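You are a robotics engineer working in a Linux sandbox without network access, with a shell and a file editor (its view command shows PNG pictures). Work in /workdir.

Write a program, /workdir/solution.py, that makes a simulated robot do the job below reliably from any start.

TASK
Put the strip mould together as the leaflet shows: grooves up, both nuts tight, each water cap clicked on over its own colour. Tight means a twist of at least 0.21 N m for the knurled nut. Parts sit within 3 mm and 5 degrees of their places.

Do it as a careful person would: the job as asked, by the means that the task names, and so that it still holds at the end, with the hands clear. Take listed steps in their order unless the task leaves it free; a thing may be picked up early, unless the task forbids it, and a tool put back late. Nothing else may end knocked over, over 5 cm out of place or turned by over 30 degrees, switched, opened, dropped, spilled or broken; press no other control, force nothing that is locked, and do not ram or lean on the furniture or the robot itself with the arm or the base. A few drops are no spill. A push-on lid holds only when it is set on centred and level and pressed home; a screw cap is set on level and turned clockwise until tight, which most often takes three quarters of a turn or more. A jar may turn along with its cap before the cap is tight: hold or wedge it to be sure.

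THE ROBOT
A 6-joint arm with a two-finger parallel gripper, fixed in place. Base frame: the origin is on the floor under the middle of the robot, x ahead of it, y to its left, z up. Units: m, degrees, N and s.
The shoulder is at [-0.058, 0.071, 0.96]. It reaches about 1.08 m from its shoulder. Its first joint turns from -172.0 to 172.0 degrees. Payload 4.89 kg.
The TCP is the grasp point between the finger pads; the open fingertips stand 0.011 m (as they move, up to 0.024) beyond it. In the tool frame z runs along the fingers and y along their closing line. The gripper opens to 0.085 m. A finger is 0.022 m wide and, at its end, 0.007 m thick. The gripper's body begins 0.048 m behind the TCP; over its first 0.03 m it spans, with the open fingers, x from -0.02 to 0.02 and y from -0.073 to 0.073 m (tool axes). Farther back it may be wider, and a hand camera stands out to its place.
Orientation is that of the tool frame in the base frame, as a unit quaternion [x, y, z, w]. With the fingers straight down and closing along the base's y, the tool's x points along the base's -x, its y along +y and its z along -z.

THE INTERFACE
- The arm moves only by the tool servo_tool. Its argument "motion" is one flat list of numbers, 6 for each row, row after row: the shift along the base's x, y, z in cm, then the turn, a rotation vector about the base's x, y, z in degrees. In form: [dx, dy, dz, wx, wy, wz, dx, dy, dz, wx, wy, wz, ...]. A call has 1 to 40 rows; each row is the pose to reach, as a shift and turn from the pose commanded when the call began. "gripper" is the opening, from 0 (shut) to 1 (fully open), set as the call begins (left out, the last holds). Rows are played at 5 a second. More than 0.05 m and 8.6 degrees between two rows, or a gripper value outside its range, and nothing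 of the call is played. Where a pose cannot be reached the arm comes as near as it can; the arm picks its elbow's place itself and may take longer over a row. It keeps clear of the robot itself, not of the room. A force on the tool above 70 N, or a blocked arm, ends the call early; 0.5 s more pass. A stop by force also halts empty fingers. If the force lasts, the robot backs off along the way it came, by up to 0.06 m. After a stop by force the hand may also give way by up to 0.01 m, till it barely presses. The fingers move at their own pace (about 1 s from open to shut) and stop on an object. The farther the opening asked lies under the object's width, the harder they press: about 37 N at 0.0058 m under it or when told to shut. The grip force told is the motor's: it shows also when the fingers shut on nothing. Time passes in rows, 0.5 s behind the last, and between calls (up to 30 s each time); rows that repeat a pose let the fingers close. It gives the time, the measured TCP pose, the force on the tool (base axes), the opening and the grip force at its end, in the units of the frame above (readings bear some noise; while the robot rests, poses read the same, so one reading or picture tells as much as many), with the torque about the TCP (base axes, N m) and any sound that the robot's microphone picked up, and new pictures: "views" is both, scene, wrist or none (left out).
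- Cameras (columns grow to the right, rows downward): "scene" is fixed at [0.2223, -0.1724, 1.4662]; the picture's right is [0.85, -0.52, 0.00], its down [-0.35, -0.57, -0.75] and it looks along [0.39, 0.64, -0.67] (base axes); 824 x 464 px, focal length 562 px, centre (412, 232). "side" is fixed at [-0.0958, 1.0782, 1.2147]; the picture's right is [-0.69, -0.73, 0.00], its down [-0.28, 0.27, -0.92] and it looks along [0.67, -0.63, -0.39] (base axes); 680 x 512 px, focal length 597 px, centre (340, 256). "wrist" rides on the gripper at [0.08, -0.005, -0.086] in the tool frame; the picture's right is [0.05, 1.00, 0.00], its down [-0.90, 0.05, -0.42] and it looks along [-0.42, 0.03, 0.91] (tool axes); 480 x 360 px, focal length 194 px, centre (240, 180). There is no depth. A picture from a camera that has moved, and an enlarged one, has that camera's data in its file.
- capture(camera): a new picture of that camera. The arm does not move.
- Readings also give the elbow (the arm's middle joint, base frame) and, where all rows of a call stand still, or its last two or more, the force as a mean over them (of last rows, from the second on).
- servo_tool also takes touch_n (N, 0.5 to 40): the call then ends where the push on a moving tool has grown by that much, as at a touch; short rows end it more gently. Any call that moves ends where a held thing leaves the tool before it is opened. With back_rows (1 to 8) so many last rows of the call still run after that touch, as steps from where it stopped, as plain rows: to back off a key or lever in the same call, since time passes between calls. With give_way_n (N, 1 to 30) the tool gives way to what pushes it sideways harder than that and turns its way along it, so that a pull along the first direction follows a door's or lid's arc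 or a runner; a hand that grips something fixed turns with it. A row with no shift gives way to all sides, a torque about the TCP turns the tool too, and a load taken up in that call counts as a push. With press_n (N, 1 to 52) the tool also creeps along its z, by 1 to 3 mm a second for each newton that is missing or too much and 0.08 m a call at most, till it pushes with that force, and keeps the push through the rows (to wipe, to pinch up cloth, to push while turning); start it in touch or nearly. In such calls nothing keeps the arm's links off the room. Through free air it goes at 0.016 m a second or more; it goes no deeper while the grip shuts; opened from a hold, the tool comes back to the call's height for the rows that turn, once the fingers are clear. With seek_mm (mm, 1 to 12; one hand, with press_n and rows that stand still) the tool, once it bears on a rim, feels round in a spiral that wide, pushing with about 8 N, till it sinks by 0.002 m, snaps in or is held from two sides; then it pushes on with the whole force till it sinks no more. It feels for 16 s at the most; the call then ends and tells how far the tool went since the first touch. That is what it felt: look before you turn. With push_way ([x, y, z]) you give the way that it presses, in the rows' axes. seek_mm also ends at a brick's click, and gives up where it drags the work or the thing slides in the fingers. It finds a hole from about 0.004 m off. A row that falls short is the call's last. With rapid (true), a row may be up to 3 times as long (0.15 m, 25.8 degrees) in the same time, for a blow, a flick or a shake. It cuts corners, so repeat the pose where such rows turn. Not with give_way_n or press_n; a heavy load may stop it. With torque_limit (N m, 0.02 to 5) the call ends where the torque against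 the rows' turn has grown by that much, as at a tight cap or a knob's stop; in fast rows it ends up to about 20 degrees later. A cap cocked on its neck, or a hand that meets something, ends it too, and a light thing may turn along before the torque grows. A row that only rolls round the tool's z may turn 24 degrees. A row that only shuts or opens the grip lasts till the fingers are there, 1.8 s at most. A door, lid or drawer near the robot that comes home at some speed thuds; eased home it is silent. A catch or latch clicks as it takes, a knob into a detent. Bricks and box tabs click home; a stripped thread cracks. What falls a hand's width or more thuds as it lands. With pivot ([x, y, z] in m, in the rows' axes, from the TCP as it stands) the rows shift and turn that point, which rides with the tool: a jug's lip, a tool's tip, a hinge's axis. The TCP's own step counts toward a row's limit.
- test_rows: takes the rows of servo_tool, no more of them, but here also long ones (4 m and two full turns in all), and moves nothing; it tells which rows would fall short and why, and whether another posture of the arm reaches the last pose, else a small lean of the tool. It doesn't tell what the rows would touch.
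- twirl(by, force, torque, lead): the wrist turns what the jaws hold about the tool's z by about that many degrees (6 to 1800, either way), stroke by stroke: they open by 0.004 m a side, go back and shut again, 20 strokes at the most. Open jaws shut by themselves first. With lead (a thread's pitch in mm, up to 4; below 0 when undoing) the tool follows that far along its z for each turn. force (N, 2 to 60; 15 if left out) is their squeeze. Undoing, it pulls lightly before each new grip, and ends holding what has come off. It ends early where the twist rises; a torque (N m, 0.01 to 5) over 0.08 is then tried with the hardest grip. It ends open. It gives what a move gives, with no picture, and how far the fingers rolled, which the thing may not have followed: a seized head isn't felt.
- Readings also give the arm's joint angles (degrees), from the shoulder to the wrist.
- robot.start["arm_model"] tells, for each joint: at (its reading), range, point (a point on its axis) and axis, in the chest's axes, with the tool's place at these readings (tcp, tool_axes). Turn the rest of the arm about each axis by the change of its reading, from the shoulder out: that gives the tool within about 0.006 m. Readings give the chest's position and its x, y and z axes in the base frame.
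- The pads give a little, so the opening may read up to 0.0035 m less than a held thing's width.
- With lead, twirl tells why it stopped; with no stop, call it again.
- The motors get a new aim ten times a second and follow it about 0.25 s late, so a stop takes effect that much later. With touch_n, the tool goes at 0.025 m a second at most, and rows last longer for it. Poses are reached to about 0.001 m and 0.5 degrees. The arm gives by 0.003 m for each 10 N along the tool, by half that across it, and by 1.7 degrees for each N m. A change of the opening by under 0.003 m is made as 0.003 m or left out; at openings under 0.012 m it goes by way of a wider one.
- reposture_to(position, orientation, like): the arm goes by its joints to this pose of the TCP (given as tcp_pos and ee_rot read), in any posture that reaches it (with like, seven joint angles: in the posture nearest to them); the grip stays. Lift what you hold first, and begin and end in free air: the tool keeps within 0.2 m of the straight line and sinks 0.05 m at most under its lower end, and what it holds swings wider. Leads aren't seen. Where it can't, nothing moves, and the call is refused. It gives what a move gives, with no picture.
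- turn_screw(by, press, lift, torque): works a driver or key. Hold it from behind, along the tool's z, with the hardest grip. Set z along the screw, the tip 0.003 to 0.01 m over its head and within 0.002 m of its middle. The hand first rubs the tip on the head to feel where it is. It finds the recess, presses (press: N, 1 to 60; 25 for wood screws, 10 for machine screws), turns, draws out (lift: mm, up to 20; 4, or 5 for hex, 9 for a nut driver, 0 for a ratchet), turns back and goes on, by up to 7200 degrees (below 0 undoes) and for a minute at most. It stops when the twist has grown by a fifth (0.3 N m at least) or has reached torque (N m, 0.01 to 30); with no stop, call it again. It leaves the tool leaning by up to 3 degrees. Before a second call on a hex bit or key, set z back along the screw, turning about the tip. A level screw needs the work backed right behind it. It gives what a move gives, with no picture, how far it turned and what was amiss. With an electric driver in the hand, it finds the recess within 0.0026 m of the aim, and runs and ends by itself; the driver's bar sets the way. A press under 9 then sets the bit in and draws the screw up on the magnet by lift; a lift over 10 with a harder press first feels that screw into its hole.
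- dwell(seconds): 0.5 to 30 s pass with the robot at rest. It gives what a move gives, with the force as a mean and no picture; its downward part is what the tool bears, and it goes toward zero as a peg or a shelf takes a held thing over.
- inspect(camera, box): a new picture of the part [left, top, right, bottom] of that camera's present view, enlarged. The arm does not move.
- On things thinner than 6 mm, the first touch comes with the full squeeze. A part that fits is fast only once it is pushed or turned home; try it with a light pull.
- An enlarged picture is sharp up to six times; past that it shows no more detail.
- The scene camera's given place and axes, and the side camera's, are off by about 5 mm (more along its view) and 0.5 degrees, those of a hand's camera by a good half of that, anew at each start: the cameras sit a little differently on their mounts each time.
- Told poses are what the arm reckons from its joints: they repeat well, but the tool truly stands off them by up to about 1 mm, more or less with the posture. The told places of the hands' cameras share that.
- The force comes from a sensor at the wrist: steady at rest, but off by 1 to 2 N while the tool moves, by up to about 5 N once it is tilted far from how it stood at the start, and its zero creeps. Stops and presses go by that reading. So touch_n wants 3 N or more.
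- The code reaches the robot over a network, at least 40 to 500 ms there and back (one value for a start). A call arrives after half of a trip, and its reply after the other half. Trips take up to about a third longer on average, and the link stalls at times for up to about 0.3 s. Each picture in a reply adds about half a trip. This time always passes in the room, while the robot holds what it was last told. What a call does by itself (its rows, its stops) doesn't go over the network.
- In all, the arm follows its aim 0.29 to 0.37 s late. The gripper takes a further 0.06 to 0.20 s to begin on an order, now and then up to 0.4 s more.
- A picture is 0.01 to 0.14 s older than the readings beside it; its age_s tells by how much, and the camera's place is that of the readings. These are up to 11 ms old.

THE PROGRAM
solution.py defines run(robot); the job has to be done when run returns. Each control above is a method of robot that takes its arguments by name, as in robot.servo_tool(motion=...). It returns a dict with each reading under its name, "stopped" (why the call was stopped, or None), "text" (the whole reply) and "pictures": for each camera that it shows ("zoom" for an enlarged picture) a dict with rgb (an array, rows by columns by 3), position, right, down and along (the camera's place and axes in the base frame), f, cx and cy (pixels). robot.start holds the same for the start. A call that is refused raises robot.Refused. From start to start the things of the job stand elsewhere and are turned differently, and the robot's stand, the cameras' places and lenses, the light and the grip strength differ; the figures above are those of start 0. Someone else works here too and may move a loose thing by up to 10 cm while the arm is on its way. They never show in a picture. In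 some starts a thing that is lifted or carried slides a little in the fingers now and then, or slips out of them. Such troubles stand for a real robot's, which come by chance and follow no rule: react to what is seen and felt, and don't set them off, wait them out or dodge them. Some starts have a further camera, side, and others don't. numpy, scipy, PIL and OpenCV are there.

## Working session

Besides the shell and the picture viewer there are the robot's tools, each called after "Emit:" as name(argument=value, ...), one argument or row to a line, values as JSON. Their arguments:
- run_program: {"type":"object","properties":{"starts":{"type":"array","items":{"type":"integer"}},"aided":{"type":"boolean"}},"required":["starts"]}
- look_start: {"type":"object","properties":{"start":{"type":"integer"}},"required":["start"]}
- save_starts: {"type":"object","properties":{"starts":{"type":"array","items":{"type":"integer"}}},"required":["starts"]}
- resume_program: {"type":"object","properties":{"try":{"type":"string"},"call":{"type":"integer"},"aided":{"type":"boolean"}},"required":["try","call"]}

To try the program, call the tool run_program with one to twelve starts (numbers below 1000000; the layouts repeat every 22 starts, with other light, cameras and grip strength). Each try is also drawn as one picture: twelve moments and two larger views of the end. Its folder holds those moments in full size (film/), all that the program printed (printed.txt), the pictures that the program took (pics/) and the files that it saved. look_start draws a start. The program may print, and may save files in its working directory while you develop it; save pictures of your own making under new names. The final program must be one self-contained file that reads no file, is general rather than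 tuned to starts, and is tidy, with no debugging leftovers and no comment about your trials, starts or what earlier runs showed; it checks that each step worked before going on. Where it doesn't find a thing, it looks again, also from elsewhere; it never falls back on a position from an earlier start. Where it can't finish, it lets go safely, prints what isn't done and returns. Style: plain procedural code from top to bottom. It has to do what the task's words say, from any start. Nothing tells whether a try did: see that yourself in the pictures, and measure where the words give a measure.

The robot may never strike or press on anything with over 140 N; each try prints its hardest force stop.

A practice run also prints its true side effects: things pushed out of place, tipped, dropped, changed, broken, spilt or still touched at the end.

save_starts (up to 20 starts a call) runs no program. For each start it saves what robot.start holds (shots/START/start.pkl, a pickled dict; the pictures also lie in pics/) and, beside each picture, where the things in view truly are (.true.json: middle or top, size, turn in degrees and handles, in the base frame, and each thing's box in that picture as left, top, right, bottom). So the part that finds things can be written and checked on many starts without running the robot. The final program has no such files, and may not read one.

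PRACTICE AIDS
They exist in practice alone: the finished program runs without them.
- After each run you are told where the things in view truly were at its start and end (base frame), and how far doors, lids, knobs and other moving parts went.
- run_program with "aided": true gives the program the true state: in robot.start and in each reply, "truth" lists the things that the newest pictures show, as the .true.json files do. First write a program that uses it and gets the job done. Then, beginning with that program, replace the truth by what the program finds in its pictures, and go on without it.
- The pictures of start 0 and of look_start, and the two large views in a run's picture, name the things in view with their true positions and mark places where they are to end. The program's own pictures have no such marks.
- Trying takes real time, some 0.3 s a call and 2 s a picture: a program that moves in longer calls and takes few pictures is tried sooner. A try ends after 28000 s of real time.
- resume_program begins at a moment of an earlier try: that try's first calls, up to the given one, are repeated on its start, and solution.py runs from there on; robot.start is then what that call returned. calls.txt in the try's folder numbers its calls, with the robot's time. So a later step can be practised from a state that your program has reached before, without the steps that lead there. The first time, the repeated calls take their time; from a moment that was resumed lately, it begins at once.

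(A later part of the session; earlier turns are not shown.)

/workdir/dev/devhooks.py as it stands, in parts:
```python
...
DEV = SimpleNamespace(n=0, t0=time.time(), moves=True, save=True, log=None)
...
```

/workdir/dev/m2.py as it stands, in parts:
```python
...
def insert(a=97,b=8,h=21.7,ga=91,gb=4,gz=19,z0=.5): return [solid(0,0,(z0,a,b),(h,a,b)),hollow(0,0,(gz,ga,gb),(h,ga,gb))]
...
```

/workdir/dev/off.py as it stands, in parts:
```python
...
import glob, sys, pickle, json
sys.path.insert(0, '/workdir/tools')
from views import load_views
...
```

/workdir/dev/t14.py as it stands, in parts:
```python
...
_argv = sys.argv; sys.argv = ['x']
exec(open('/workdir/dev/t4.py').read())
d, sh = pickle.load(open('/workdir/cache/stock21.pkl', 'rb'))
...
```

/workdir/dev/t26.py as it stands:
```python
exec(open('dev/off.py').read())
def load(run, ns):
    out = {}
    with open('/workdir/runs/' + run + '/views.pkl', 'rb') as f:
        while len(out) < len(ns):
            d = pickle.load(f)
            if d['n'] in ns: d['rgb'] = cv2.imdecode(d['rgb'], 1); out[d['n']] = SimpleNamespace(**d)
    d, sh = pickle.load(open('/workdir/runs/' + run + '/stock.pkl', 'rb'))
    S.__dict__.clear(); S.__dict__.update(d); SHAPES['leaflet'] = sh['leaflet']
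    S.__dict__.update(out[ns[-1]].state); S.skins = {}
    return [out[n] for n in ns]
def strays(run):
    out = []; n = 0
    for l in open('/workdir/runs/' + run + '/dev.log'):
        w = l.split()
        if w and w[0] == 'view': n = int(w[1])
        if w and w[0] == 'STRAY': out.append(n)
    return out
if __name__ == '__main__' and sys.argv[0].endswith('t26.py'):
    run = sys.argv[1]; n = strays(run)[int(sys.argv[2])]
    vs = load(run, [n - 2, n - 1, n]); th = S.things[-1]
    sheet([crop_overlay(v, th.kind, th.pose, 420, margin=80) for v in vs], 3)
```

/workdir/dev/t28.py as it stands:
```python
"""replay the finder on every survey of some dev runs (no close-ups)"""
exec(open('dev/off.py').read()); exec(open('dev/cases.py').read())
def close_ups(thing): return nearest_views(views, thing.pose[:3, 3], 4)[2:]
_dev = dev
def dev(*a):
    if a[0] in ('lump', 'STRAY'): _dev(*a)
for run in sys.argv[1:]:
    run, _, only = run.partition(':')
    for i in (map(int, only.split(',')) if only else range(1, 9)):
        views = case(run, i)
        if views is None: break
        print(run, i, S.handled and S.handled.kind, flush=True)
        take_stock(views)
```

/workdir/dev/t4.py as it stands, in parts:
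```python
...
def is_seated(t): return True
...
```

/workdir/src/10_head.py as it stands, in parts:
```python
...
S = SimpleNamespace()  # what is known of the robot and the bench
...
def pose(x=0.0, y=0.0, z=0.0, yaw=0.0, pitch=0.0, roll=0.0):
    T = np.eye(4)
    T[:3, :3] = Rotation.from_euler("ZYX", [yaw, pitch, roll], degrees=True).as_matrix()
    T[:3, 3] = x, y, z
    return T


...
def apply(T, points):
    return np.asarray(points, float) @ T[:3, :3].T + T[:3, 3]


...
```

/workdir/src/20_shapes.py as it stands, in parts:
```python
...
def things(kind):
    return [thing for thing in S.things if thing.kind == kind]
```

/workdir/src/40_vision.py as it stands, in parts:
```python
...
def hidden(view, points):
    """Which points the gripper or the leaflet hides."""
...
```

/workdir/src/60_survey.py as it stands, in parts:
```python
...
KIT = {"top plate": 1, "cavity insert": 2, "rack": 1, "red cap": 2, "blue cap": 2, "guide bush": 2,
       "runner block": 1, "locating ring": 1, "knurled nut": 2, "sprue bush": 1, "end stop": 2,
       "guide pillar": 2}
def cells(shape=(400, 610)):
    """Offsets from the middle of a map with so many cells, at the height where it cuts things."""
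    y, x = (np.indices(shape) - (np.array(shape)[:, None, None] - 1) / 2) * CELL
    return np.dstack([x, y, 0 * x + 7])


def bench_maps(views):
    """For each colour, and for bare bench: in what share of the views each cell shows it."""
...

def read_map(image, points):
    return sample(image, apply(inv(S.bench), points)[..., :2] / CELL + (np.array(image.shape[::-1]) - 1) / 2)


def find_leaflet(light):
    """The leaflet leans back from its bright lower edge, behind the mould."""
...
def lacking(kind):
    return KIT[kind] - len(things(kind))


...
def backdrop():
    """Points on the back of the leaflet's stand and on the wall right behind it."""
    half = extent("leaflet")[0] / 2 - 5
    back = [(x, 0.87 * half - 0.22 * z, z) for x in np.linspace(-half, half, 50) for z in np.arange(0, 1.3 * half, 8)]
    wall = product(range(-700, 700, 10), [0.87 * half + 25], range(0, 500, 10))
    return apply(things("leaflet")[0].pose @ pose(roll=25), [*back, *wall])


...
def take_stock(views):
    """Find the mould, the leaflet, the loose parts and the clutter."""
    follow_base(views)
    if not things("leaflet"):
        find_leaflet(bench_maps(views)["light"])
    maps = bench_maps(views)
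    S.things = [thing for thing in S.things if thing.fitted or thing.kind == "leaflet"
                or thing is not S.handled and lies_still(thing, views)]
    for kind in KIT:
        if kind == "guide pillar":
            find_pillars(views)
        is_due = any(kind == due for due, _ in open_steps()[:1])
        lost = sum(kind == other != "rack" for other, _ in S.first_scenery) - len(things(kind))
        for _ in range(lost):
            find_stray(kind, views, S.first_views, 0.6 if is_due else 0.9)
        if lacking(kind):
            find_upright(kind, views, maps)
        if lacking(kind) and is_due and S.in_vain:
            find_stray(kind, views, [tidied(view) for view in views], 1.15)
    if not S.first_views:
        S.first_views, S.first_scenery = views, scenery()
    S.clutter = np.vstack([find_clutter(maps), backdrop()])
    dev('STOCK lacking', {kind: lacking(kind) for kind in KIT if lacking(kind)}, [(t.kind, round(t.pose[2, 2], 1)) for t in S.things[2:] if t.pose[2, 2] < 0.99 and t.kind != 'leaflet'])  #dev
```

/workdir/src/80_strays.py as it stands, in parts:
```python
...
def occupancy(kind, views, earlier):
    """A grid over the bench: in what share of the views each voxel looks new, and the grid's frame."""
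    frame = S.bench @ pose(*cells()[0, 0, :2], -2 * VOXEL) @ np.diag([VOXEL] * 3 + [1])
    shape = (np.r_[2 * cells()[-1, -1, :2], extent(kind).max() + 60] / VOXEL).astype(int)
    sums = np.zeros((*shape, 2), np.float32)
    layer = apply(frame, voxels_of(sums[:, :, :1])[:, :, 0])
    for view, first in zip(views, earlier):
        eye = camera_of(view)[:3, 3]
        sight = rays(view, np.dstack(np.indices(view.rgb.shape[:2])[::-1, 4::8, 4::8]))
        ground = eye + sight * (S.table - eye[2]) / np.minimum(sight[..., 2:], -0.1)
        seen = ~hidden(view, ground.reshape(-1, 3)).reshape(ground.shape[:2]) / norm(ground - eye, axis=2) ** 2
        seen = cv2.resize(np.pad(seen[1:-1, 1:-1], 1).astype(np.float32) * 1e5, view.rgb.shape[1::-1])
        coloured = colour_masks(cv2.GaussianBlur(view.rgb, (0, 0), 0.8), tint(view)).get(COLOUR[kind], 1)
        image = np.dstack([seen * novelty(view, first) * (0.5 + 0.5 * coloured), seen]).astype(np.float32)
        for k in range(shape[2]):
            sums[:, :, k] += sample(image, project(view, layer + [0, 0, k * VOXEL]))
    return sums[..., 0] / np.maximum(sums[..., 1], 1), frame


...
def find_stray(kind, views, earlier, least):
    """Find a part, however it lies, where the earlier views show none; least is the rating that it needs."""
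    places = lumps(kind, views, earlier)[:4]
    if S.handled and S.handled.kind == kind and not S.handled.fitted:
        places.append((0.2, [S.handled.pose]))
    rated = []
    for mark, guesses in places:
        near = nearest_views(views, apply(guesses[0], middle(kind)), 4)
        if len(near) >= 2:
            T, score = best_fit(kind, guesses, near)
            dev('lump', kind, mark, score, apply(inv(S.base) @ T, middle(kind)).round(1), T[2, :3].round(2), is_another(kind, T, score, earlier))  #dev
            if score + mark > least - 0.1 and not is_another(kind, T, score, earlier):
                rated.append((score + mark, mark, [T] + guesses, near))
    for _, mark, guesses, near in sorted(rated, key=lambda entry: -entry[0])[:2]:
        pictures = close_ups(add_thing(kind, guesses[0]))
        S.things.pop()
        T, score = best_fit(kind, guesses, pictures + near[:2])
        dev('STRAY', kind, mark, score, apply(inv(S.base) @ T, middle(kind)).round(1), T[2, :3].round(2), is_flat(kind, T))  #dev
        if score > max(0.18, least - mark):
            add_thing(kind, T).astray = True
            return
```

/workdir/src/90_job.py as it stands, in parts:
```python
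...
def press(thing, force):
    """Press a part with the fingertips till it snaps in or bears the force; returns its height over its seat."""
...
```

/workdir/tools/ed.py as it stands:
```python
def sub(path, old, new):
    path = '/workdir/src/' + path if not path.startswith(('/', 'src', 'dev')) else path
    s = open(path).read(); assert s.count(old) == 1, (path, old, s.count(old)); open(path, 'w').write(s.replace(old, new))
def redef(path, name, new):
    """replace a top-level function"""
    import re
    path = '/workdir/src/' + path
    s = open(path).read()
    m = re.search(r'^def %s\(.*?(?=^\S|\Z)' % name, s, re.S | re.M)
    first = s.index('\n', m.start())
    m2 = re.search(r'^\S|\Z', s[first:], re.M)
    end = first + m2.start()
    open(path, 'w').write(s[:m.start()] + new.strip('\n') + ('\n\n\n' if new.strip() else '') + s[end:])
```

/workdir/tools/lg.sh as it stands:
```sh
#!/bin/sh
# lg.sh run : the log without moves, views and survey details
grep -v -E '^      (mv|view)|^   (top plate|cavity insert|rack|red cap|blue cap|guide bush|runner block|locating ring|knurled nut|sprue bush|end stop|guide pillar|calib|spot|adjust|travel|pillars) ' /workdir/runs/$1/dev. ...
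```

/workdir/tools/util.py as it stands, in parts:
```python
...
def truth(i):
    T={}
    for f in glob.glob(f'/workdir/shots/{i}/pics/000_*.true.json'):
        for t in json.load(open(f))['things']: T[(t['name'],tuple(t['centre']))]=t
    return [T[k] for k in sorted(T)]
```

View /tmp/a.png

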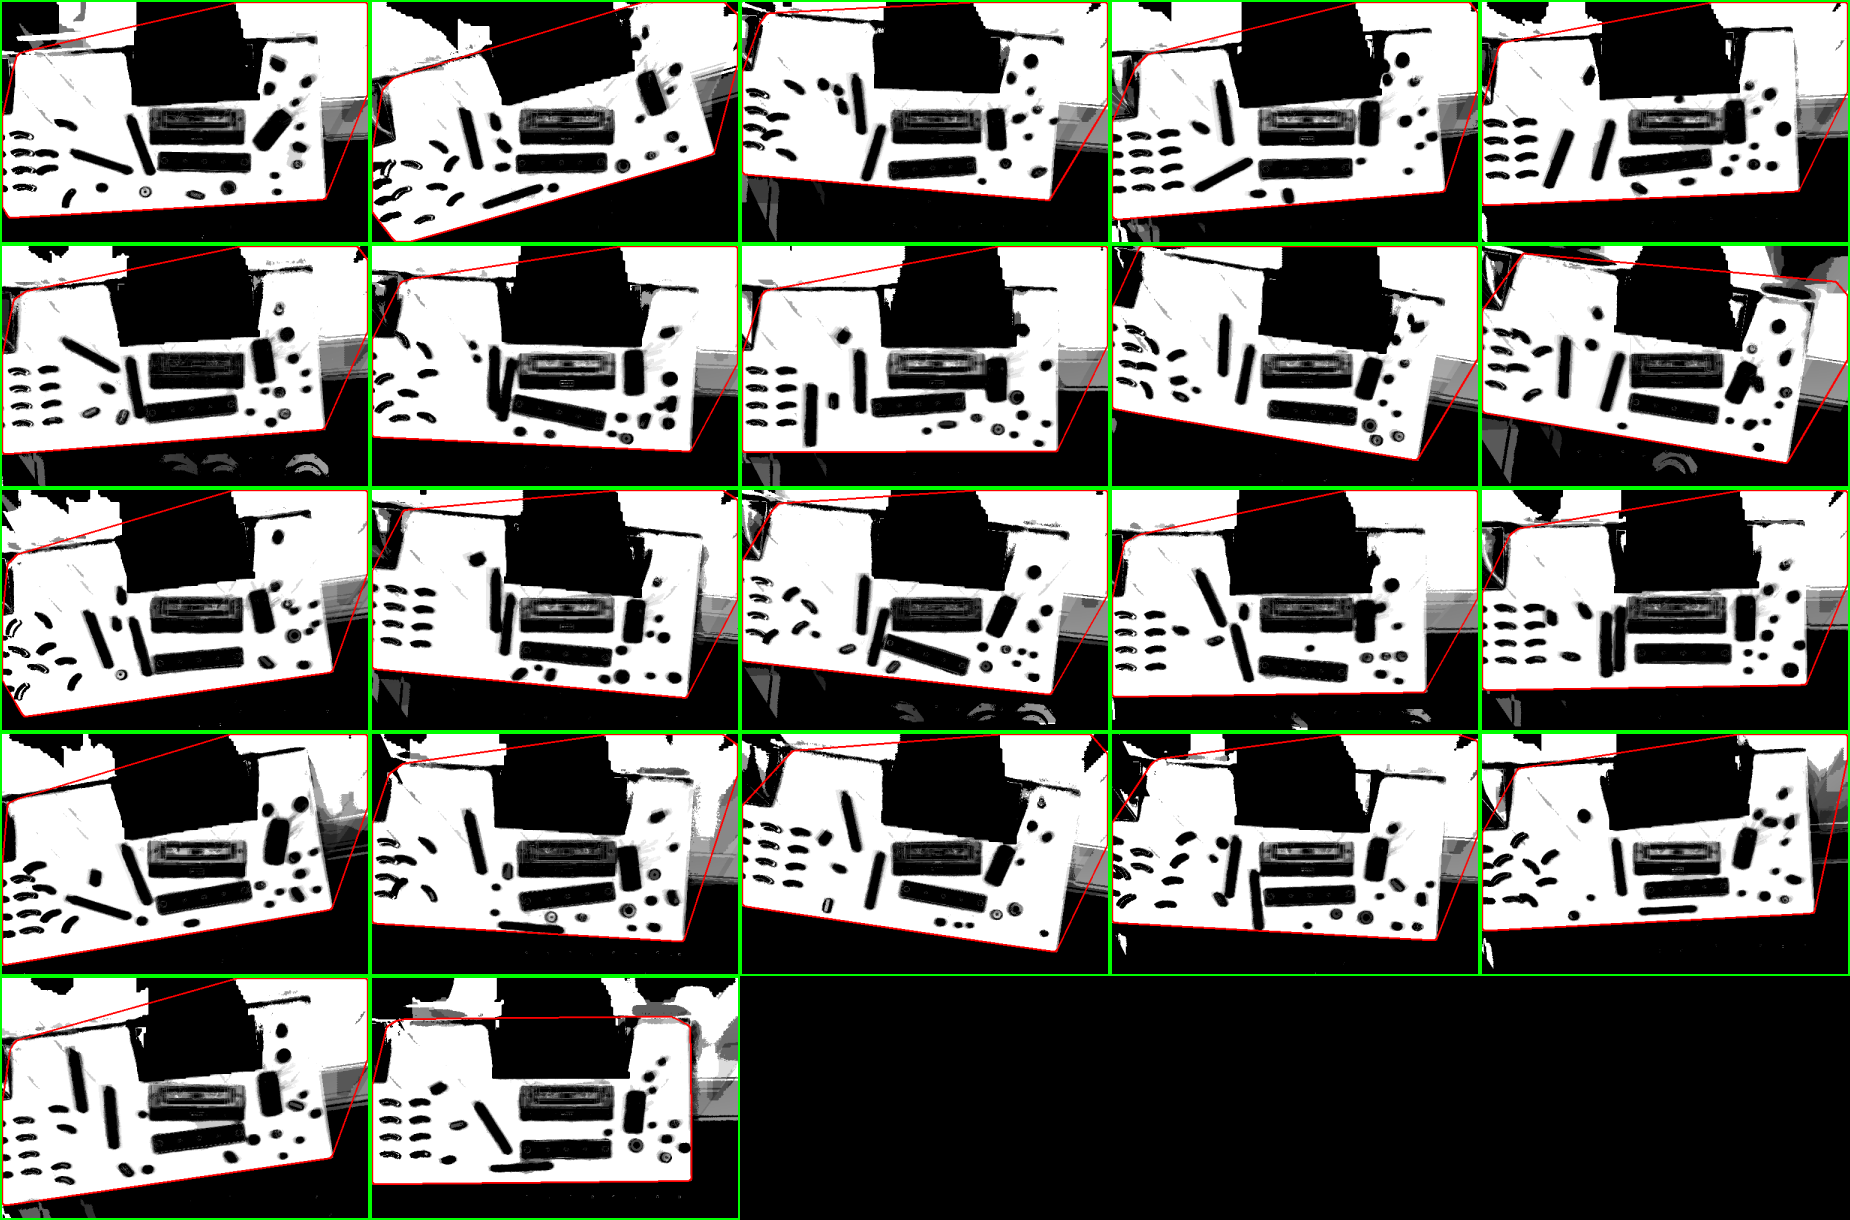

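```bash
cd /workdir && python3 - <<'E'
import sys; sys.path.insert(0,'/workdir/tools')
from ed import *
sub('60_survey.py', '''def read_map(image, points):''', '''def bench_top(bare):
    """The bench's outline, made out before the leaflet only: farther back the wall can pass for bench."""
    patches = ndimage.label(ndimage.binary_erosion(bare > 0.6, iterations=4))[0]
    card = things("leaflet")[0].pose @ pose(roll=25)
    points = apply(inv(card) @ S.bench, cells()[patches == np.bincount(patches[patches > 0]).argmax()])
    points = points[points[:, 1] < -120][::7]
    return Delaunay(apply(card, np.vstack([points, points * [1, 0, 1] + [0, 200, 0]]))[:, :2])


def read_map(image, points):''')
sub('60_survey.py', '''    if not things("leaflet"):
        find_leaflet(bench_maps(views)["light"])
    maps = bench_maps(views)
''', '''    if not things("leaflet"):
        find_leaflet(bench_maps(views)["light"])
    maps = bench_maps(views)
    S.top = bench_top(maps["bare"])
''')
sub('60_survey.py', '''    for kind in KIT:
        if kind == "guide pillar":''', '''    if lacking("rack"):  # the pillars stand in it
        S.things = [thing for thing in S.things if thing.fitted or thing.kind != "guide pillar"]
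    for kind in KIT:
        if kind == "guide pillar":''')
sub('80_strays.py', '''        seen = ~hidden(view, ground.reshape(-1, 3)).reshape(ground.shape[:2]) / norm(ground - eye, axis=2) ** 2
''', '''        seen = ~hidden(view, ground.reshape(-1, 3)).reshape(ground.shape[:2]) / norm(ground - eye, axis=2) ** 2
        seen *= S.top.find_simplex(ground[..., :2]) >= 0
''')
E
time python3 dev/t28.py 035_start108:4,5,6 2>&1 | cut -c1-150
```

```text
035_start108 4 guide pillar
   lump guide pillar 0.302 0.53 [150.5  -5.9  27. ] [-0.93 -0.23  0.29] False
   lump guide pillar 0.3 0.162 [ -31.6 -261.7   29.7] [-0. -0.  1.] True
   lump guide pillar 0.228 0.343 [175.4 -36.   18.8] [0.94 0.33 0.11] False
   lump guide pillar 0.215 0.144 [215.6 -96.1  29.7] [-0.  0.  1.] True
   lump guide pillar 0.2 0.159 [204.2  -2.6  29.7] [ 0. -0.  1.] False
   STRAY guide pillar 0.302 0.53 [150.5  -5.9  27. ] [-0.93 -0.23  0.29] False
035_start108 5 guide pillar
   lump guide pillar 0.342 0.59 [150.5  -6.2  27.4] [-0.96  0.01  0.29] False
   lump guide pillar 0.272 0.214 [203.9  -3.4  33.2] [ 0.03 -0.05  1.  ] False
   lump guide pillar 0.216 0.335 [176.2 -35.2  17.8] [-1.    0.    0.02] False
   lump guide pillar 0.197 0.161 [214.7 -96.3  29.7] [-0.  0.  1.] True
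   STRAY guide pillar 0.342 0.59 [150.5  -6.2  27.4] [-0.96  0.01  0.29] False
035_start108 6 guide pillar
   lump guide pillar 0.395 0.252 [ -69.1 -260.7    6.2] [-0.63  0.78 -0.  ] True
   lump guide pillar 0.327 0.593 [150.3  -6.5  27.7] [-0.96  0.06  0.29] False
   lump guide pillar 0.324 0.453 [151.5 -11.9  28.2] [-0.5   0.8   0.32] False
   lump guide pillar 0.302 0.242 [-143.3 -256.2    6.2] [-0.06  1.    0.  ] True
   STRAY guide pillar 0.327 0.593 [150.3  -6.5  27.7] [-0.96  0.06  0.29] False
real	2m10.471s
user	2m10.346s
sys	0m1.210s
```

```bash
cd /workdir && python3 - <<'E'
import sys; sys.path.insert(0,'/workdir/tools')
from ed import *
sub('80_strays.py', '''            if score + mark > least - 0.1 and not is_another''', '''            if score > max(0.12, least - 0.1 - mark) and not is_another''')
E
for k in 105 110 111 112 113; do echo == $k; grep -B6 "fingers met something" runs/035_start$k/dev.log | grep -E "bring|plan|touch_n" | cut -c1-190; done; echo; tools/lg.sh 035_start104 | grep -v still | grep -A60 "DROP top plate" | head -70
```

```text
== 105
   plan 0 7.229
      mv t=260 n=10 {'touch_n': 6} p [-216.2 -143.5   45.2] err [-0.28  0.01  6.29  0.13 -0.1  -0.06] F [ 1.3 -1.5  5.5] T [-0.2   0.08  0.02] w 26.0 g 0 stopped in row 10: the force on the 
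   bring guide pillar awkward_grips True 0.0 None 0.5 -60.178 [266. -32.] [264. -75.] [-0.9  0.5  0. ] [-0.9  0.5 -0. ]
      mv t=671 n=10 {'touch_n': 6} p [241.4 -18.9  37.9] err [ 0.41  0.19 10.66 -0.16  0.04 -0.23] F [-0.  -0.1  1.2] T [-0.06  0.01  0.02] w 22.0 g 0 stopped in row 10: the force on the too
   bring knurled nut awkward_grips False 40.0 None 2 62.123 [139. -92.] [ 142. -110.] [ 0. -0. -1.] [ 1.  0. -0.]
      mv t=1306 n=11 {'touch_n': 6} p [ 127.8 -105.5   24.2] err [-1.6  -2.35  3.58  0.05  0.02 -0.  ] F [-0.1  0.7 -0.4] T [-0.02 -0.06 -0.03] w 38.8 g 0 stopped in row 11: the force on the
   bring knurled nut awkward_grips False 40.0 None 2 44.157 [139. -92.] [ 142. -108.] [-0. -0. -1.] [ 1.  0. -0.]
      mv t=1406 n=11 {'touch_n': 6} p [ 130.2 -107.8   24.5] err [-2.33 -2.89  3.88  0.06 -0.09 -0.14] F [-1.2 -0.7 -0.5] T [ 0.12 -0.17 -0.05] w 38.4 g 0 stopped in row 11: the force on the
   bring knurled nut awkward_grips False 40.0 None 2 26.176 [139. -92.] [ 139. -104.] [ 0. -0. -1.] [ 1.  -0.3 -0. ]
      mv t=1505 n=11 {'touch_n': 6} p [ 135.3 -109.    24.2] err [-0.64 -2.67  3.59 -0.02  0.17 -0.08] F [-0.5 -1.2  0. ] T [ 0.1  -0.09 -0.02] w 39.2 g 0 stopped in row 11: the force on the
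   bring knurled nut awkward_grips False 40.0 None 2 -96.936 [139. -92.] [ 142. -112.] [-0.  0. -1.] [ 1.  0. -0.]
      mv t=1607 n=10 {'touch_n': 6} p [ 120.1 -104.9   24.5] err [-2.21 -1.71  3.88  0.13  0.12  0.04] F [ 1.4 -0.5 -0.1] T [0.01 0.07 0.08] w 38.8 g 0 stopped in row 10: the force on the to
== 110
   bring blue cap awkward_grips False 40.0 None 2 28.186 [ -43. -168.] [ -41. -175.] [-1.   0.3  0. ] [-0.  0.  1.]
      mv t=1580 n=10 {'touch_n': 6} p [ -35.4 -136.3   25.2] err [ 0.57  3.35  4.16 -0.18 -0.25 -0.12] F [-2.9 -0.8  1.4] T [ 0.16 -0.34  0.22] w 25.7 g 0 stopped in row 10: the force on the
   bring blue cap awkward_grips False 40.0 None 2 28.628 [ -43. -184.] [ -41. -191.] [-0.4  0.9  0. ] [-0.  0.  1.]
      mv t=1692 n=10 {'touch_n': 6} p [ -36.4 -152.2   25.3] err [ 0.53  3.22  4.26 -0.04 -0.1   0.07] F [-2.2 -0.1  2.1] T [ 0.2  -0.28  0.15] w 25.7 g 0 stopped in row 10: the force on the
== 111
   bring guide pillar awkward_grips True 16.0 None 2 -62.899 [190. -21.] [ 205. -105.] [-0.4  0.9  0. ] [-0.4  0.9  0. ]
      mv t=941 n=11 {'touch_n': 6} p [178.9   6.2  30.4] err [-1.74  0.73  6.39 -0.32  0.05 -0.49] F [-0.8  0.6  0.2] T [-0.06 -0.09  0.03] w 62.7 g 0 stopped in row 11: the force on the too
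   bring knurled nut awkward_grips False 40.0 None 2 -118.931 [108. -84.] [ 110. -111.] [ 0.  0. -1.] [ 0.5 -0.9 -0. ]
      mv t=1729 n=11 {'touch_n': 6} p [  99.7 -100.    24.2] err [-1.35 -2.34  3.55  0.02  0.05 -0.21] F [-0.6 -0.7  0. ] T [ 0.1  -0.16 -0.05] w 37.2 g 1 stopped in row 11: the force on the
      mv t=1833 n=10 {'touch_n': 6} p [ 110.5 -101.4   24.4] err [-0.08 -2.03  3.75  0.    0.11  0.11] F [ 0.1 -0.2  0.3] T [ 0.06 -0.03 -0.03] w 37.2 g 0 stopped in row 10: the force on the
   bring knurled nut awkward_grips False 40.0 None 2 -141.215 [108. -84.] [ 108. -115.] [-0. -0. -1.] [ 1.  0. -0.]
      mv t=1937 n=11 {'touch_n': 6} p [ 104.7 -101.5   24.6] err [-0.49 -2.85  3.95  0.2  -0.08 -0.2 ] F [-0.  -0.5  0. ] T [ 0.1  -0.1  -0.04] w 37.2 g 0 stopped in row 11: the force on the
   bring knurled nut awkward_grips False 40.0 None 2 56.4 [108. -84.] [ 109. -108.] [ 0.  0. -1.] [ 0.5 -0.9 -0. ]
      mv t=2035 n=11 {'touch_n': 6} p [ 100.4 -100.    24.4] err [-1.55 -2.87  3.75 -0.02 -0.04 -0.12] F [ 0.1 -0.9 -0.3] T [ 0.15 -0.08  0.  ] w 37.2 g 0 stopped in row 11: the force on the
== 112
   bring guide bush awkward_grips False 40.14 None 2 -18.62 [-122. -200.] [-131. -209.] [ 0. -0. -1.] [-1. -0. -0.]
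      mv t=739 n=11 {'touch_n': 6} p [-106.2 -208.4   24.7] err [ 3.38 -1.58  4.34 -0.12 -0.05 -0.03] F [-1.1 -1.2  2. ] T [ 0.13 -0.17 -0.13] w 34.8 g 0 stopped in row 11: the force on the 
   bring guide bush awkward_grips False 40.0 None 2 -117.507 [-122. -200.] [-125. -217.] [-0.  0. -1.] [-1.  0. -0.]
      mv t=850 n=10 {'touch_n': 6} p [-109.3 -186.1   24.3] err [ 2.04  1.67  3.53  0.02  0.12 -0.07] F [-2.3  1.1 -0.6] T [-0.22 -0.16  0.2 ] w 34.4 g 0 stopped in row 10: the force on the 
   bring guide bush awkward_grips False 39.566 None 2 45.831 [-122. -200.] [-117. -197.] [-0. -0. -1.] [-1. -0. -0.]
      mv t=956 n=11 {'touch_n': 6} p [-121.8 -217.7   25.1] err [-0.32 -3.53  4.84 -0.24 -0.06 -0.01] F [1.5 0.  3. ] T [-0.16  0.14  0.15] w 34.4 g 0 stopped in row 11: the force on the too
   bring guide bush awkward_grips False 39.945 None 2 159.409 [-122. -200.] [-111. -210.] [-0.  0. -1.] [-0.7  0.7 -0. ]
      mv t=1060 n=11 {'touch_n': 6} p [-138.8 -195.4   25. ] err [-2.47  0.95  4.55 -0.09 -0.09  0.28] F [0.1 3.1 0.2] T [-0.39  0.06 -0.23] w 34.4 g 0 stopped in row 11: the force on the to
== 113
   bring guide bush awkward_grips False 40.0 None 2 51.827 [ 285. -121.] [ 305. -143.] [ 0.  0. -1.] [ 0.9  0.5 -0. ]
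      mv t=682 n=11 {'touch_n': 6} p [ 270.7 -133.1   25.1] err [-3.27 -2.38  4.27  0.07 -0.11  0.01] F [ 0.3  1.1 -0.3] T [-0.03 -0.1  -0.14] w 34.4 g 0 stopped in row 11: the force on the 
   bring guide bush awkward_grips False 40.0 None 2 28.136 [ 285. -122.] [ 305. -140.] [-0.  0. -1.] [-1.   0.3 -0. ]
      mv t=787 n=11 {'touch_n': 6} p [ 275.7 -136.6   25.2] err [-1.89 -2.91  4.37 -0.07  0.21  0.1 ] F [-0.1  0.9  0.1] T [-0.08 -0.04 -0.14] w 33.6 g 0 stopped in row 11: the force on the 
   bring guide bush awkward_grips False 40.0 None 2 67.098 [ 285. -121.] [ 305. -145.] [-0. -0. -1.] [ 1.   0.3 -0. ]
      mv t=888 n=11 {'touch_n': 6} p [ 269.  -129.3   25. ] err [-3.49 -1.07  4.17  0.01 -0.07  0.04] F [-0.7  1.3 -0.2] T [-0.11 -0.14 -0.2 ] w 34.0 g 0 stopped in row 11: the force on the 
   bring guide bush awkward_grips False 40.0 None 2 58.664 [ 285. -122.] [ 305. -144.] [-0.  0. -1.] [ 1. -0. -0.]
      mv t=990 n=11 {'touch_n': 6} p [ 270.6 -131.6   24.9] err [-2.65 -1.83  4.07 -0.09  0.23 -0.25] F [-0.9  1.2 -0.2] T [-0.1  -0.15 -0.22] w 33.6 g 0 stopped in row 11: the force on the 

DROP top plate [ -3. -29. 71.] 10 14
TROUBLE dropped on purpose
 follow base 0.433 [-0.17 0.73 0. 0. 0. -0. ]
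 lump top plate 0.467 0.235 [-26.8 -49.4 33.6] [-0. 0.87 0.5 ] False
 lump top plate 0.379 0.116 [ 77.2 -42. 60.4] [-0.13 0.97 0.21] True
 lump top plate 0.356 -0.011 [ 63.6 -51.8 122.6] [-0.81 0.58 0.04] True
 lump top plate 0.281 0.15 [ 86.9 -60.1 148.7] [ 0.9 -0.41 0.17] True
 lump top plate 0.2 0.044 [ -39.5 -142.5 6.1] [-0. -0. 1.] True
 STRAY top plate 0.467 0.063 [-21.3 -44.7 25.8] [-0. 0.87 0.5 ] False
 pillar -45 0.211
 pillar 0 0.216
 pillar 45 0.182
 STOCK lacking {'top plate': 1} []
===== top plate [0. 0.]
TROUBLE no top plate is found
 follow base 0.418 [ 0.08 -0.16 0. 0. 0. 0.01]
 lump top plate 0.579 0.307 [ 22.3 -25.9 36.8] [0.01 0.72 0.7 ] False
 lump top plate 0.491 0.153 [593.5 43.3 40.2] [ 0.09 -0.97 0.24] False
 lump top plate 0.401 0.102 [ 69.5 -15.2 59.4] [-0.08 0.88 0.47] True
 lump top plate 0.36 0.051 [-23.9 -30.5 73.4] [-0.44 -0.12 0.89] True
 lump top plate 0.2 0.044 [ -35.7 -142.7 6.1] [0. 0. 1.] False
 STRAY top plate 0.579 0.293 [ 23.2 -26. 37.1] [0. 0.72 0.7 ] False
 pillar -45 0.181
 pillar 0 0.162
 pillar 45 0.171
 STOCK lacking {} [('top plate', (0.7))]
===== top plate [0. 0.]
TROUBLE the top plate cannot be gripped
 follow base 0.426 [-0.17 0.09 0. 0. 0. 0.02]
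 lump top plate 0.507 0.239 [-10. -49.1 32.9] [-0. 0.86 0.5 ] False
 lump top plate 0.477 0.295 [-26. -26.2 36.5] [-0. 0.72 0.7 ] False
 lump top plate 0.336 0.276 [ -4.3 -26. 36.2] [-0.03 -0.7 0.71] False
 lump top plate 0.267 0.009 [ 74.4 -61.7 27. ] [-0. -1. 0.] True
 lump top plate 0.2 0.303 [ 21.4 -26.2 36.6] [0. 0.72 0.7 ] False
 STRAY top plate 0.477 0.267 [ 32.2 -25.8 36.6] [-0. -0.71 0.7 ] False
 pillar -45 0.223
 pillar 0 0.205
 pillar 45 0.196
 STOCK lacking {} [('top plate', (0.7))]
===== top plate [0. 0.]
TROUBLE the top plate cannot be gripped
 follow base 0.452 [ 0.37 0.04 0. 0. 0. -0.02]
 lump top plate 0.519 0.133 [ -2. -43.7 24.2] [-0. -0.86 0.51] True
 lump top plate 0.375 0.264 [ 77.1 -26.7 38.1] [0.01 0.72 0.7 ] False
 lump top plate 0.371 0.116 [ 69.1 -63.8 62.3] [-0.15 -0.79 0.6 ] True
 lump top plate 0.282 -0.002 [ 83.6 -62.3 155.9] [ 0.9 -0.39 0.22] True
 lump top plate 0.2 0.306 [ 25.7 -26.6 37.8] [-0.01 -0.72 0.7 ] False
 STRAY top plate 0.375 0.2 [ 68.7 -26.4 36.9] [0. 0.71 0.7 ] False
 STRAY top plate 0.2 0.294 [ 31.7 -26.2 36.9] [ 0. -0.72 0.7 ] False
 pillar -45 0.208
 pillar 0 0.212
 pillar 45 0.185
 STOCK lacking {'top plate': 1} []
===== top plate [0. 0.]
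TROUBLE no top plate is found
```

```bash
cd /workdir && for f in dev/t*.py; do echo "$f: $(head -1 $f | cut -c1-120) $(grep -c -E 'direct_plan|bring_round|fetch' $f)"; done; cat dev/t27.py
```

```text
dev/t1.py: import sys;sys.path.insert(0,'/workdir');sys.path.insert(0,'/workdir/tools') 0
dev/t10.py: exec(open('/workdir/dev/off.py').read()) 0
dev/t11.py: """replay there/load fits of long parts""" 0
dev/t12.py: exec(open('/workdir/dev/off.py').read()) 0
dev/t13.py: exec(open('/workdir/dev/off.py').read()) 0
dev/t14.py: import sys 0
dev/t15.py: exec(open('/workdir/dev/off.py').read()) 0
dev/t16.py: exec(open('/workdir/dev/off.py').read()) 0
dev/t17.py: exec(open('/workdir/dev/off.py').read()) 0
dev/t18.py: """false flips: on_any_face on upright parts""" 0
dev/t19.py: exec(open('/workdir/dev/off.py').read()) 0
dev/t2.py: exec(open('/workdir/dev/off.py').read()) 0
dev/t20.py: exec(open('dev/off.py').read()) 0
dev/t21.py: exec(open('dev/off.py').read()) 0
dev/t22.py: exec(open('dev/off.py').read()); exec(open('dev/cases.py').read()) 0
dev/t23.py: exec(open('dev/off.py').read()); exec(open('dev/cases.py').read()) 0
dev/t24.py: exec(open('dev/off.py').read()); exec(open('dev/cases.py').read()) 0
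dev/t25.py: exec(open('dev/off.py').read()); exec(open('dev/cases.py').read()) 0
dev/t26.py: exec(open('dev/off.py').read()) 0
dev/t27.py: exec(open('dev/t26.py').read()) 0
dev/t28.py: """replay the finder on every survey of some dev runs (no close-ups)""" 0
dev/t3.py: exec(open('/workdir/dev/off.py').read()) 0
dev/t30.py: exec(open('/workdir/dev/off.py').read()); exec(open('/workdir/dev/cases.py').read()) 0
dev/t31.py: exec(open('/workdir/dev/off.py').read()) 0
dev/t32.py: exec(open('/workdir/dev/off.py').read()); exec(open('/workdir/dev/cases.py').read()) 0
dev/t33.py: exec(open('/workdir/dev/off.py').read()); exec(open('/workdir/dev/cases.py').read()) 0
dev/t34.py: exec(open('/workdir/dev/off.py').read()); exec(open('/workdir/dev/cases.py').read()) 0
dev/t35.py: exec(open('/workdir/dev/off.py').read()); exec(open('/workdir/dev/cases.py').read()) 0
dev/t4.py: """planner test with a kinematic stand-in""" 0
dev/t5.py: exec(open('/workdir/dev/off.py').read()) 0
dev/t6.py: exec(open('/workdir/dev/off.py').read()) 0
dev/t7.py: exec(open('/workdir/dev/off.py').read()) 0
dev/t8.py: exec(open('/workdir/dev/off.py').read()) 0
dev/t9.py: import os; os.environ['OMP_NUM_THREADS']=os.environ['OPENBLAS_NUM_THREADS']='1' 0
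exec(open('dev/t26.py').read())
run = '034_start99'; n = strays(run)[-1]; load(run, [n]); th = S.things[-1]; kind, T = th.kind, th.pose; S.failed = []
print((inv(S.base) @ T).round(2))
tree = obstacles(th); level = settled(kind, T); R = []
t0 = time.time()
for lean, shift, height in product(range(-56, 57, 8), (-8, -4, 0, 4, 8), (-6.5, -4.5, -2.5, -0.5, 1.5, 3.5, 5.5, 9.5)):
    for H, width in grips(kind, level, lean, height, shift):
        grip = inv(H) @ level; start = T @ inv(grip)
        if start[2, 2] > -0.5 or slack(start) < 0: continue
        b = bite(kind, grip, width)
        if b < 4: continue
        room = room_for(start, opening(kind, grip, width), tree)
        if room > -0.5:
            rest = righted(kind, level, H)
            R.append((round(room, 1), lean, shift, height, round(b), round(roll_of(start)), None if rest is None else round(underside(rest @ inv(grip), width), 1), round(underside(resting(kind, level) @ inv(grip), width), 1)))
print(time.time() - t0)
for r in sorted(R, key=lambda r: -r[0])[:30]: print(*r)
```

```bash
cd /workdir && cat dev/t4.py
```

```text
"""planner test with a kinematic stand-in"""
exec(open('/workdir/dev/off.py').read())
VERB = '-v' in sys.argv
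def dev(*a):
    if VERB or a[0] in ('bring',) or (a[0]=='plan' and a[1]): print('   ', *[round(float(x),2) if isinstance(x,(float,np.floating)) else x for x in a])
def play(poses, width=None, **options):
    for T in poses:
        if slack(T) < -2.5: print('      OUT OF REACH', round(slack(T),1), round(roll_of(T)), [f.name for f in traceback.extract_stack()[-4:-1]]); break
    prev = S.aim
    for T in poses:
        v = change(prev, T); prev = T
        assert norm(v[:3]) <= 50 and norm(v[3:]) <= 8.6, v
    DEV.rows += len(poses) + 4
    S.aim = poses[-1].copy(); S.hand = S.aim.copy()
    if width is not None: S.width = width if width > 0 else DEV.w
    S.clicked = True; S.force = np.zeros(3)
    return True
_pick = pick
def pick(thing, H, width, skew=None):
    DEV.w = width - 1
    if thing.pose[2,2] < 0.99: print('      bite', round(bite(thing.kind, inv(H) @ thing.pose, width)), apply(inv(H) @ thing.pose, middle(thing.kind)).round() - [0,0,round(tip_length(width))])
    _pick(thing, H, width, skew)
    DEV.w = 0
def is_there(thing, reach): return True
def sight_load(): pass
def look_at_seat(*a): pass
def sight_base(p): pass
def is_seated(t): return True
def tighten(short):
    S.aim = tool_pose(S.aim[:3,3] - [0,0,9], S.aim[:3,2], 100); S.hand = S.aim.copy(); S.held = None; S.width += 8
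    return True
for k in [int(a) for a in sys.argv[1:] if a.isdigit()]:
    d, sh = pickle.load(open('/workdir/cache/%s%d.pkl' % ('fallen' if '-f' in sys.argv else 'stock', k), 'rb'))
    S.__dict__.clear(); S.__dict__.update(d); SHAPES['leaflet'] = sh['leaflet']; S.failed = []; S.skins = {}
    DEV.rows = 0; DEV.w = 0
    print('LAYOUT', k)
    for kind, place in getattr(S, 'to_do', None) or S.steps:
        t0 = time.time()
        try:
            put_in(kind, place)
        except Trouble as t:
            print('  TROUBLE', kind, place[:2,3].round(), t, [f.name for f in traceback.extract_tb(t.__traceback__)[1:]])
            S.held = None; S.aim = within_reach(S.base @ hand_down([0,-100,200],90)); S.hand = S.aim.copy()
        if time.time() - t0 > 4 or VERB: print('  ', kind, 'time %.1f' % (time.time() - t0))
    print('  rows', DEV.rows)
```

```bash
cd /workdir && grep -n -E "backdrop|bench_top|S\.top|least=0.5|underside\(start|max\(0.12" src/*.py | cut -c1-170; python3 - <<'E'
s = open('/workdir/dev/t4.py').read()
s = s.replace('''    d, sh = pickle.load(open('/workdir/cache/%s%d.pkl' % ('fallen' if '-f' in sys.argv else 'stock', k), 'rb'))''',
 '''    d, sh = pickle.load(open(glob.glob('/workdir/runs/03[45]_start%d' % k)[0] + '/stock.pkl', 'rb'))''')
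s = s.replace('''    DEV.rows = 0; DEV.w = 0
    print('LAYOUT', k)''', '''    DEV.rows = 0; DEV.w = 0
    if '-old' not in sys.argv: S.clutter = np.vstack([S.clutter, backdrop()])
    print('LAYOUT', k % 22, flush=True)''')
s = s.replace("def is_seated(t): return True", "def is_seated(t): return True\ndef press(thing, force): return 0")
open('/workdir/dev/t36.py', 'w').write(s)
E
(timeout 560 python3 dev/t36.py $(seq 92 102) > /tmp/p1.txt 2>&1 &) ; timeout 560 python3 dev/t36.py $(seq 103 113) > /tmp/p2.txt 2>&1; sleep 15; cat /tmp/p1.txt /tmp/p2.txt | cut -c1-150
```

```text
src/60_survey.py:130:def bench_top(bare):
src/60_survey.py:223:def backdrop():
src/60_survey.py:248:    S.top = bench_top(maps["bare"])
src/60_survey.py:266:    S.clutter = np.vstack([find_clutter(maps), backdrop()])
src/80_grip.py:39:def ease(H, width, tree, least=0.5):
src/80_grip.py:204:        lift = T[2, 3] + 2 - underside(start, opening(kind, inv(start) @ T, width))
src/80_grip.py:236:        if (rest is not None and min(underside(rest @ inv(grip), width), underside(start, width) - S.table) > 1
src/80_strays.py:65:        seen *= S.top.find_simplex(ground[..., :2]) >= 0
src/80_strays.py:197:            if score > max(0.12, least - 0.1 - mark) and not is_another(kind, T, score, earlier):
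LAYOUT 4
   cavity insert time 6.9
    plan 12 8.87
  rows 1861
LAYOUT 5
    plan 6 12.04
   cavity insert time 6.9
    bring cavity insert awkward_grips False 40.0 [-0.  7.  1. 16.  0.  0.] 4 -141.18 [-318.  -58.] [-201. -175.] [0. 0. 1.] [-0. -0.  1.]
    bring end stop awkward_grips False 8.0 None 4 5.5 [-209.  -80.] [-201. -175.] [0. 0. 1.] [0. 0. 1.]
    bring end stop awkward_grips False 32.0 None 4 -147.05 [-239.   -1.] [-201. -175.] [0. 0. 1.] [-0.  0.  1.]
    plan 6 15.15
    plan 6 10.82
    bring guide bush awkward_grips False 16.0 None 4 -62.96 [233. 258.] [295. 241.] [0. 0. 1.] [ 0. -0.  1.]
    plan 6 14.83
  rows 2191
LAYOUT 6
   cavity insert time 5.5
    plan 6 8.95
    bring end stop awkward_grips False 8.0 None 4 -162.59 [-313.   50.] [-265.   17.] [0. 0. 1.] [ 0. -0.  1.]
   guide bush time 8.7
    bring guide bush awkward_grips False 24.0 None 4 -162.38 [-329.  104.] [-249.   33.] [0. 0. 1.] [-0.  0.  1.]
    bring knurled nut awkward_grips False 40.0 None 4 155.33 [-379.  126.] [-265.   17.] [0. 0. 1.] [-0.  0.  1.]
  rows 2185
LAYOUT 7
   cavity insert time 5.0
    bring cavity insert awkward_grips False 24.0 None 4 -145.01 [-275.   25.] [-233.  -63.] [0. 0. 1.] [-0. -0.  1.]
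    bring end stop awkward_grips False 24.0 None 4 -14.8 [-354.  -19.] [-249.  -79.] [0. 0. 1.] [0. 0. 1.]
    plan 6 2.78
    bring knurled nut awkward_grips False 24.0 None 4 -58.57 [258. 186.] [327. 177.] [0. 0. 1.] [ 0. -0.  1.]
   knurled nut time 5.0
  rows 2157
LAYOUT 8
   cavity insert time 8.5
    bring cavity insert awkward_grips False 24.0 [-0.  3.  0.  8.  0.  0.] 4 -100.64 [-394. -125.] [-313. -127.] [0. 0. 1.] [0. 0. 1.]
   cavity insert time 4.8
    bring end stop canted_grips False 40.95 [ -2.  -9.   2. -21.   5.  -3.] 2 75.49 [-292.  151.] [-217.    1.] [0. 0. 1.] [ 0. -0.  1.]
   end stop time 15.5
  rows 2063
LAYOUT 9
   cavity insert time 5.9
    plan 12 9.04
  rows 1819
LAYOUT 10
   cavity insert time 7.0
    plan 12 14.78
  rows 1854
LAYOUT 11
    bring runner block awkward_grips False 24.0 None 4 162.33 [-311.   98.] [-297.  -31.] [0. 0. 1.] [0. 0. 1.]
   cavity insert time 8.5
    bring knurled nut awkward_grips False 8.0 None 4 50.1 [290. 120.] [327.  33.] [0. 0. 1.] [-0. -0.  1.]
  rows 2026
LAYOUT 12
   cavity insert time 4.9
    bring cavity insert awkward_grips False 16.0 None 4 -149.18 [-275.   65.] [-217.   17.] [0. 0. 1.] [ 0. -0.  1.]
    bring end stop awkward_grips False 8.0 None 4 155.16 [-421. -102.] [-345. -111.] [0. 0. 1.] [-0.  0.  1.]
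    bring end stop awkward_grips False 24.0 None 4 -151.78 [-428.  -48.] [-329.  -79.] [0. 0. 1.] [0. 0. 1.]
    plan 12 7.99
  TROUBLE knurled nut [60.  0.] no knurled nut is found ['put_in']
    plan 6 14.66
  rows 2109
LAYOUT 13
  rows 1841
LAYOUT 14
LAYOUT 15
   cavity insert time 6.4
    bring end stop awkward_grips False 32.0 None 4 8.41 [-298.  167.] [-233.   17.] [0. 0. 1.] [ 0. -0.  1.]
  rows 1920
LAYOUT 16
   cavity insert time 6.1
  rows 1825
LAYOUT 17
    bring runner block awkward_grips False 24.0 None 4 144.62 [-421.  -69.] [-185.  -63.] [0. 0. 1.] [-0. -0.  1.]
   cavity insert time 6.0
    bring cavity insert awkward_grips False 24.0 None 4 14.71 [-320.   36.] [-265.  -47.] [0. 0. 1.] [0. 0. 1.]
    bring blue cap awkward_grips False 24.0 None 4 -62.35 [232. 164.] [279.  33.] [0. 0. 1.] [ 0. -0.  1.]
   blue cap time 4.1
  rows 2095
LAYOUT 18
    bring runner block awkward_grips False 32.0 None 4 -142.31 [-418.  -27.] [-345. -111.] [0. 0. 1.] [-0. -0.  1.]
   cavity insert time 6.1
    bring end stop awkward_grips False 8.0 None 4 0.71 [-307.   -4.] [-265.  -31.] [0. 0. 1.] [0. 0. 1.]
  rows 2079
LAYOUT 19
    plan 6 8.55
   cavity insert time 5.1
    bring cavity insert awkward_grips False 16.0 None 4 163.19 [-324. -180.] [-233. -175.] [0. 0. 1.] [-0. -0.  1.]
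    bring end stop awkward_grips False 32.0 None 4 150.94 [-338.  -81.] [-217. -143.] [0. 0. 1.] [0. 0. 1.]
    plan 6 15.07
    plan 6 10.8
  rows 2091
LAYOUT 20
   cavity insert time 8.9
    plan 6 8.45
  rows 1829
LAYOUT 21
   cavity insert time 5.7
    bring cavity insert awkward_grips False 24.0 None 4 10.66 [-285.  104.] [-233.   33.] [0. 0. 1.] [0. 0. 1.]
    bring end stop awkward_grips False 24.0 None 4 158.86 [-373.   53.] [-329.  -31.] [0. 0. 1.] [-0.  0.  1.]
    plan 6 10.85
  rows 2067
LAYOUT 0
   cavity insert time 7.2
    bring cavity insert awkward_grips False 24.0 None 4 -131.38 [-248.  -46.] [-201.  -95.] [0. 0. 1.] [ 0. -0.  1.]
    plan 12 6.71
    plan 6 15.19
    plan 6 10.84
    bring knurled nut awkward_grips False 32.0 None 4 -7.62 [-283.   36.] [-185.  -79.] [0. 0. 1.] [ 0. -0.  1.]
    bring red cap awkward_grips False 32.0 None 4 160.41 [-312.  -16.] [-217. -111.] [0. 0. 1.] [-0.  0.  1.]
  rows 2138
LAYOUT 1
   cavity insert time 5.8
    bring locating ring awkward_grips False 48.0 None 2 9.03 [-311.  132.] [-217.    2.] [0. 0. 1.] [ 0. -0.  1.]
   locating ring time 6.7
  rows 1924
LAYOUT 2
   cavity insert time 6.0
    bring cavity insert awkward_grips False 32.0 [-0.  9.  1. 16.  0.  0.] 4 -143.98 [-396.   54.] [-281.  -63.] [0. 0. 1.] [-0. -0.  1.]
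   cavity insert time 4.9
  rows 1960
LAYOUT 3
   cavity insert time 5.8
    bring end stop awkward_grips False 24.0 None 4 14.38 [-429.   31.] [-361.  -47.] [0. 0. 1.] [-0. -0.  1.]
  rows 1897
```

```bash
cd /workdir; tail -8 /tmp/p1.txt | cut -c1-150; tools/lg.sh 034_start100 | grep -E "STOCK|TROUBLE|STRAY" | head -30; grep -E "^   knurled nut " runs/034_start100/dev.log | head -20; python3 - <<'E'
import sys; sys.path.insert(0,'/workdir/tools')
import util
print([(t['name'], t['centre']) for t in util.truth(12) if 'nut' in t['name'] or 'base' in t['name']])
E
```

```text
   cavity insert time 6.1
    bring cavity insert awkward_grips False 40.0 None 4 -151.99 [-327. -101.] [-217. -159.] [0. 0. 1.] [-0.  0.  1.]
    bring end stop awkward_grips False 40.0 [  1.   6.   1.  10.   0. -11.] 4 -141.04 [-252.   46.] [-169.  -95.] [0. 0. 1.] [ 0. -0.  1.]
   end stop time 4.0
    plan 6 15.11
    plan 6 10.76
    bring knurled nut awkward_grips False 8.0 None 4 -125.02 [271. 244.] [263. 209.] [0. 0. 1.] [0. 0. 1.]
  rows 2269
 STOCK lacking {'knurled nut': 1} []
TROUBLE dropped on purpose
 STRAY cavity insert 0.629 0.671 [-289.1 64. 7.4] [ 0. -1. -0.02] False
 STOCK lacking {'knurled nut': 1} [('cavity insert', (-0.0))]
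TROUBLE dropped on purpose
 STRAY end stop 0.1 0.56 [-421.6 -101.9 10.6] [0. 0. 1.] True
 STOCK lacking {} []
TROUBLE the guide pillar has slipped out of the fingers
 STOCK lacking {} []
TROUBLE dropped on purpose
 STRAY top plate 0.763 0.56 [ 15.2 -111.5 5.7] [-0. 0. 1.] False
 STOCK lacking {} []
TROUBLE the blue cap has slipped out of the fingers
 STRAY blue cap 0.895 0.692 [-335.8 -76.4 8.7] [0. 0. 1.] True
 STOCK lacking {} []
   knurled nut 0.413 0.525 [ 274. -248.]
   knurled nut 0.68 0.263 [367.   9.]
   knurled nut 0.466 0.199 [ 336. -234.]
   knurled nut 0.713 0.227 [-376.  -50.]
   knurled nut 0.697 0.197 [-468.   55.]
   knurled nut 0.612 0.194 [-398.  -48.]
   knurled nut 0.571 0.153 [-369. -105.]
   knurled nut 0.681 0.172 [-382.   43.]
   knurled nut 0.463 0.183 [ 336. -233.]
   knurled nut 0.695 0.172 [-467.   54.]
   knurled nut 0.704 0.176 [-487.  -91.]
   knurled nut 0.73 0.204 [-411.   33.]
   knurled nut 0.683 0.177 [-382.   43.]
   knurled nut 0.229 0.187 [ 265. -245.]
   knurled nut 0.387 0.18 [-609.  137.]
   knurled nut 0.458 0.175 [ 336. -234.]
   knurled nut 0.69 0.113 [-465.   50.]
   knurled nut 0.58 0.164 [-369. -105.]
   knurled nut 0.179 0.57 [ 346. -235.]
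   knurled nut 0.701 0.176 [-487.  -90.]
[('knurled nut', [0.514, 0.177, 0.739]), ('knurled nut', [0.546, 0.111, 0.739]), ('mould base', [0.676, 0.466, 0.759])]
```

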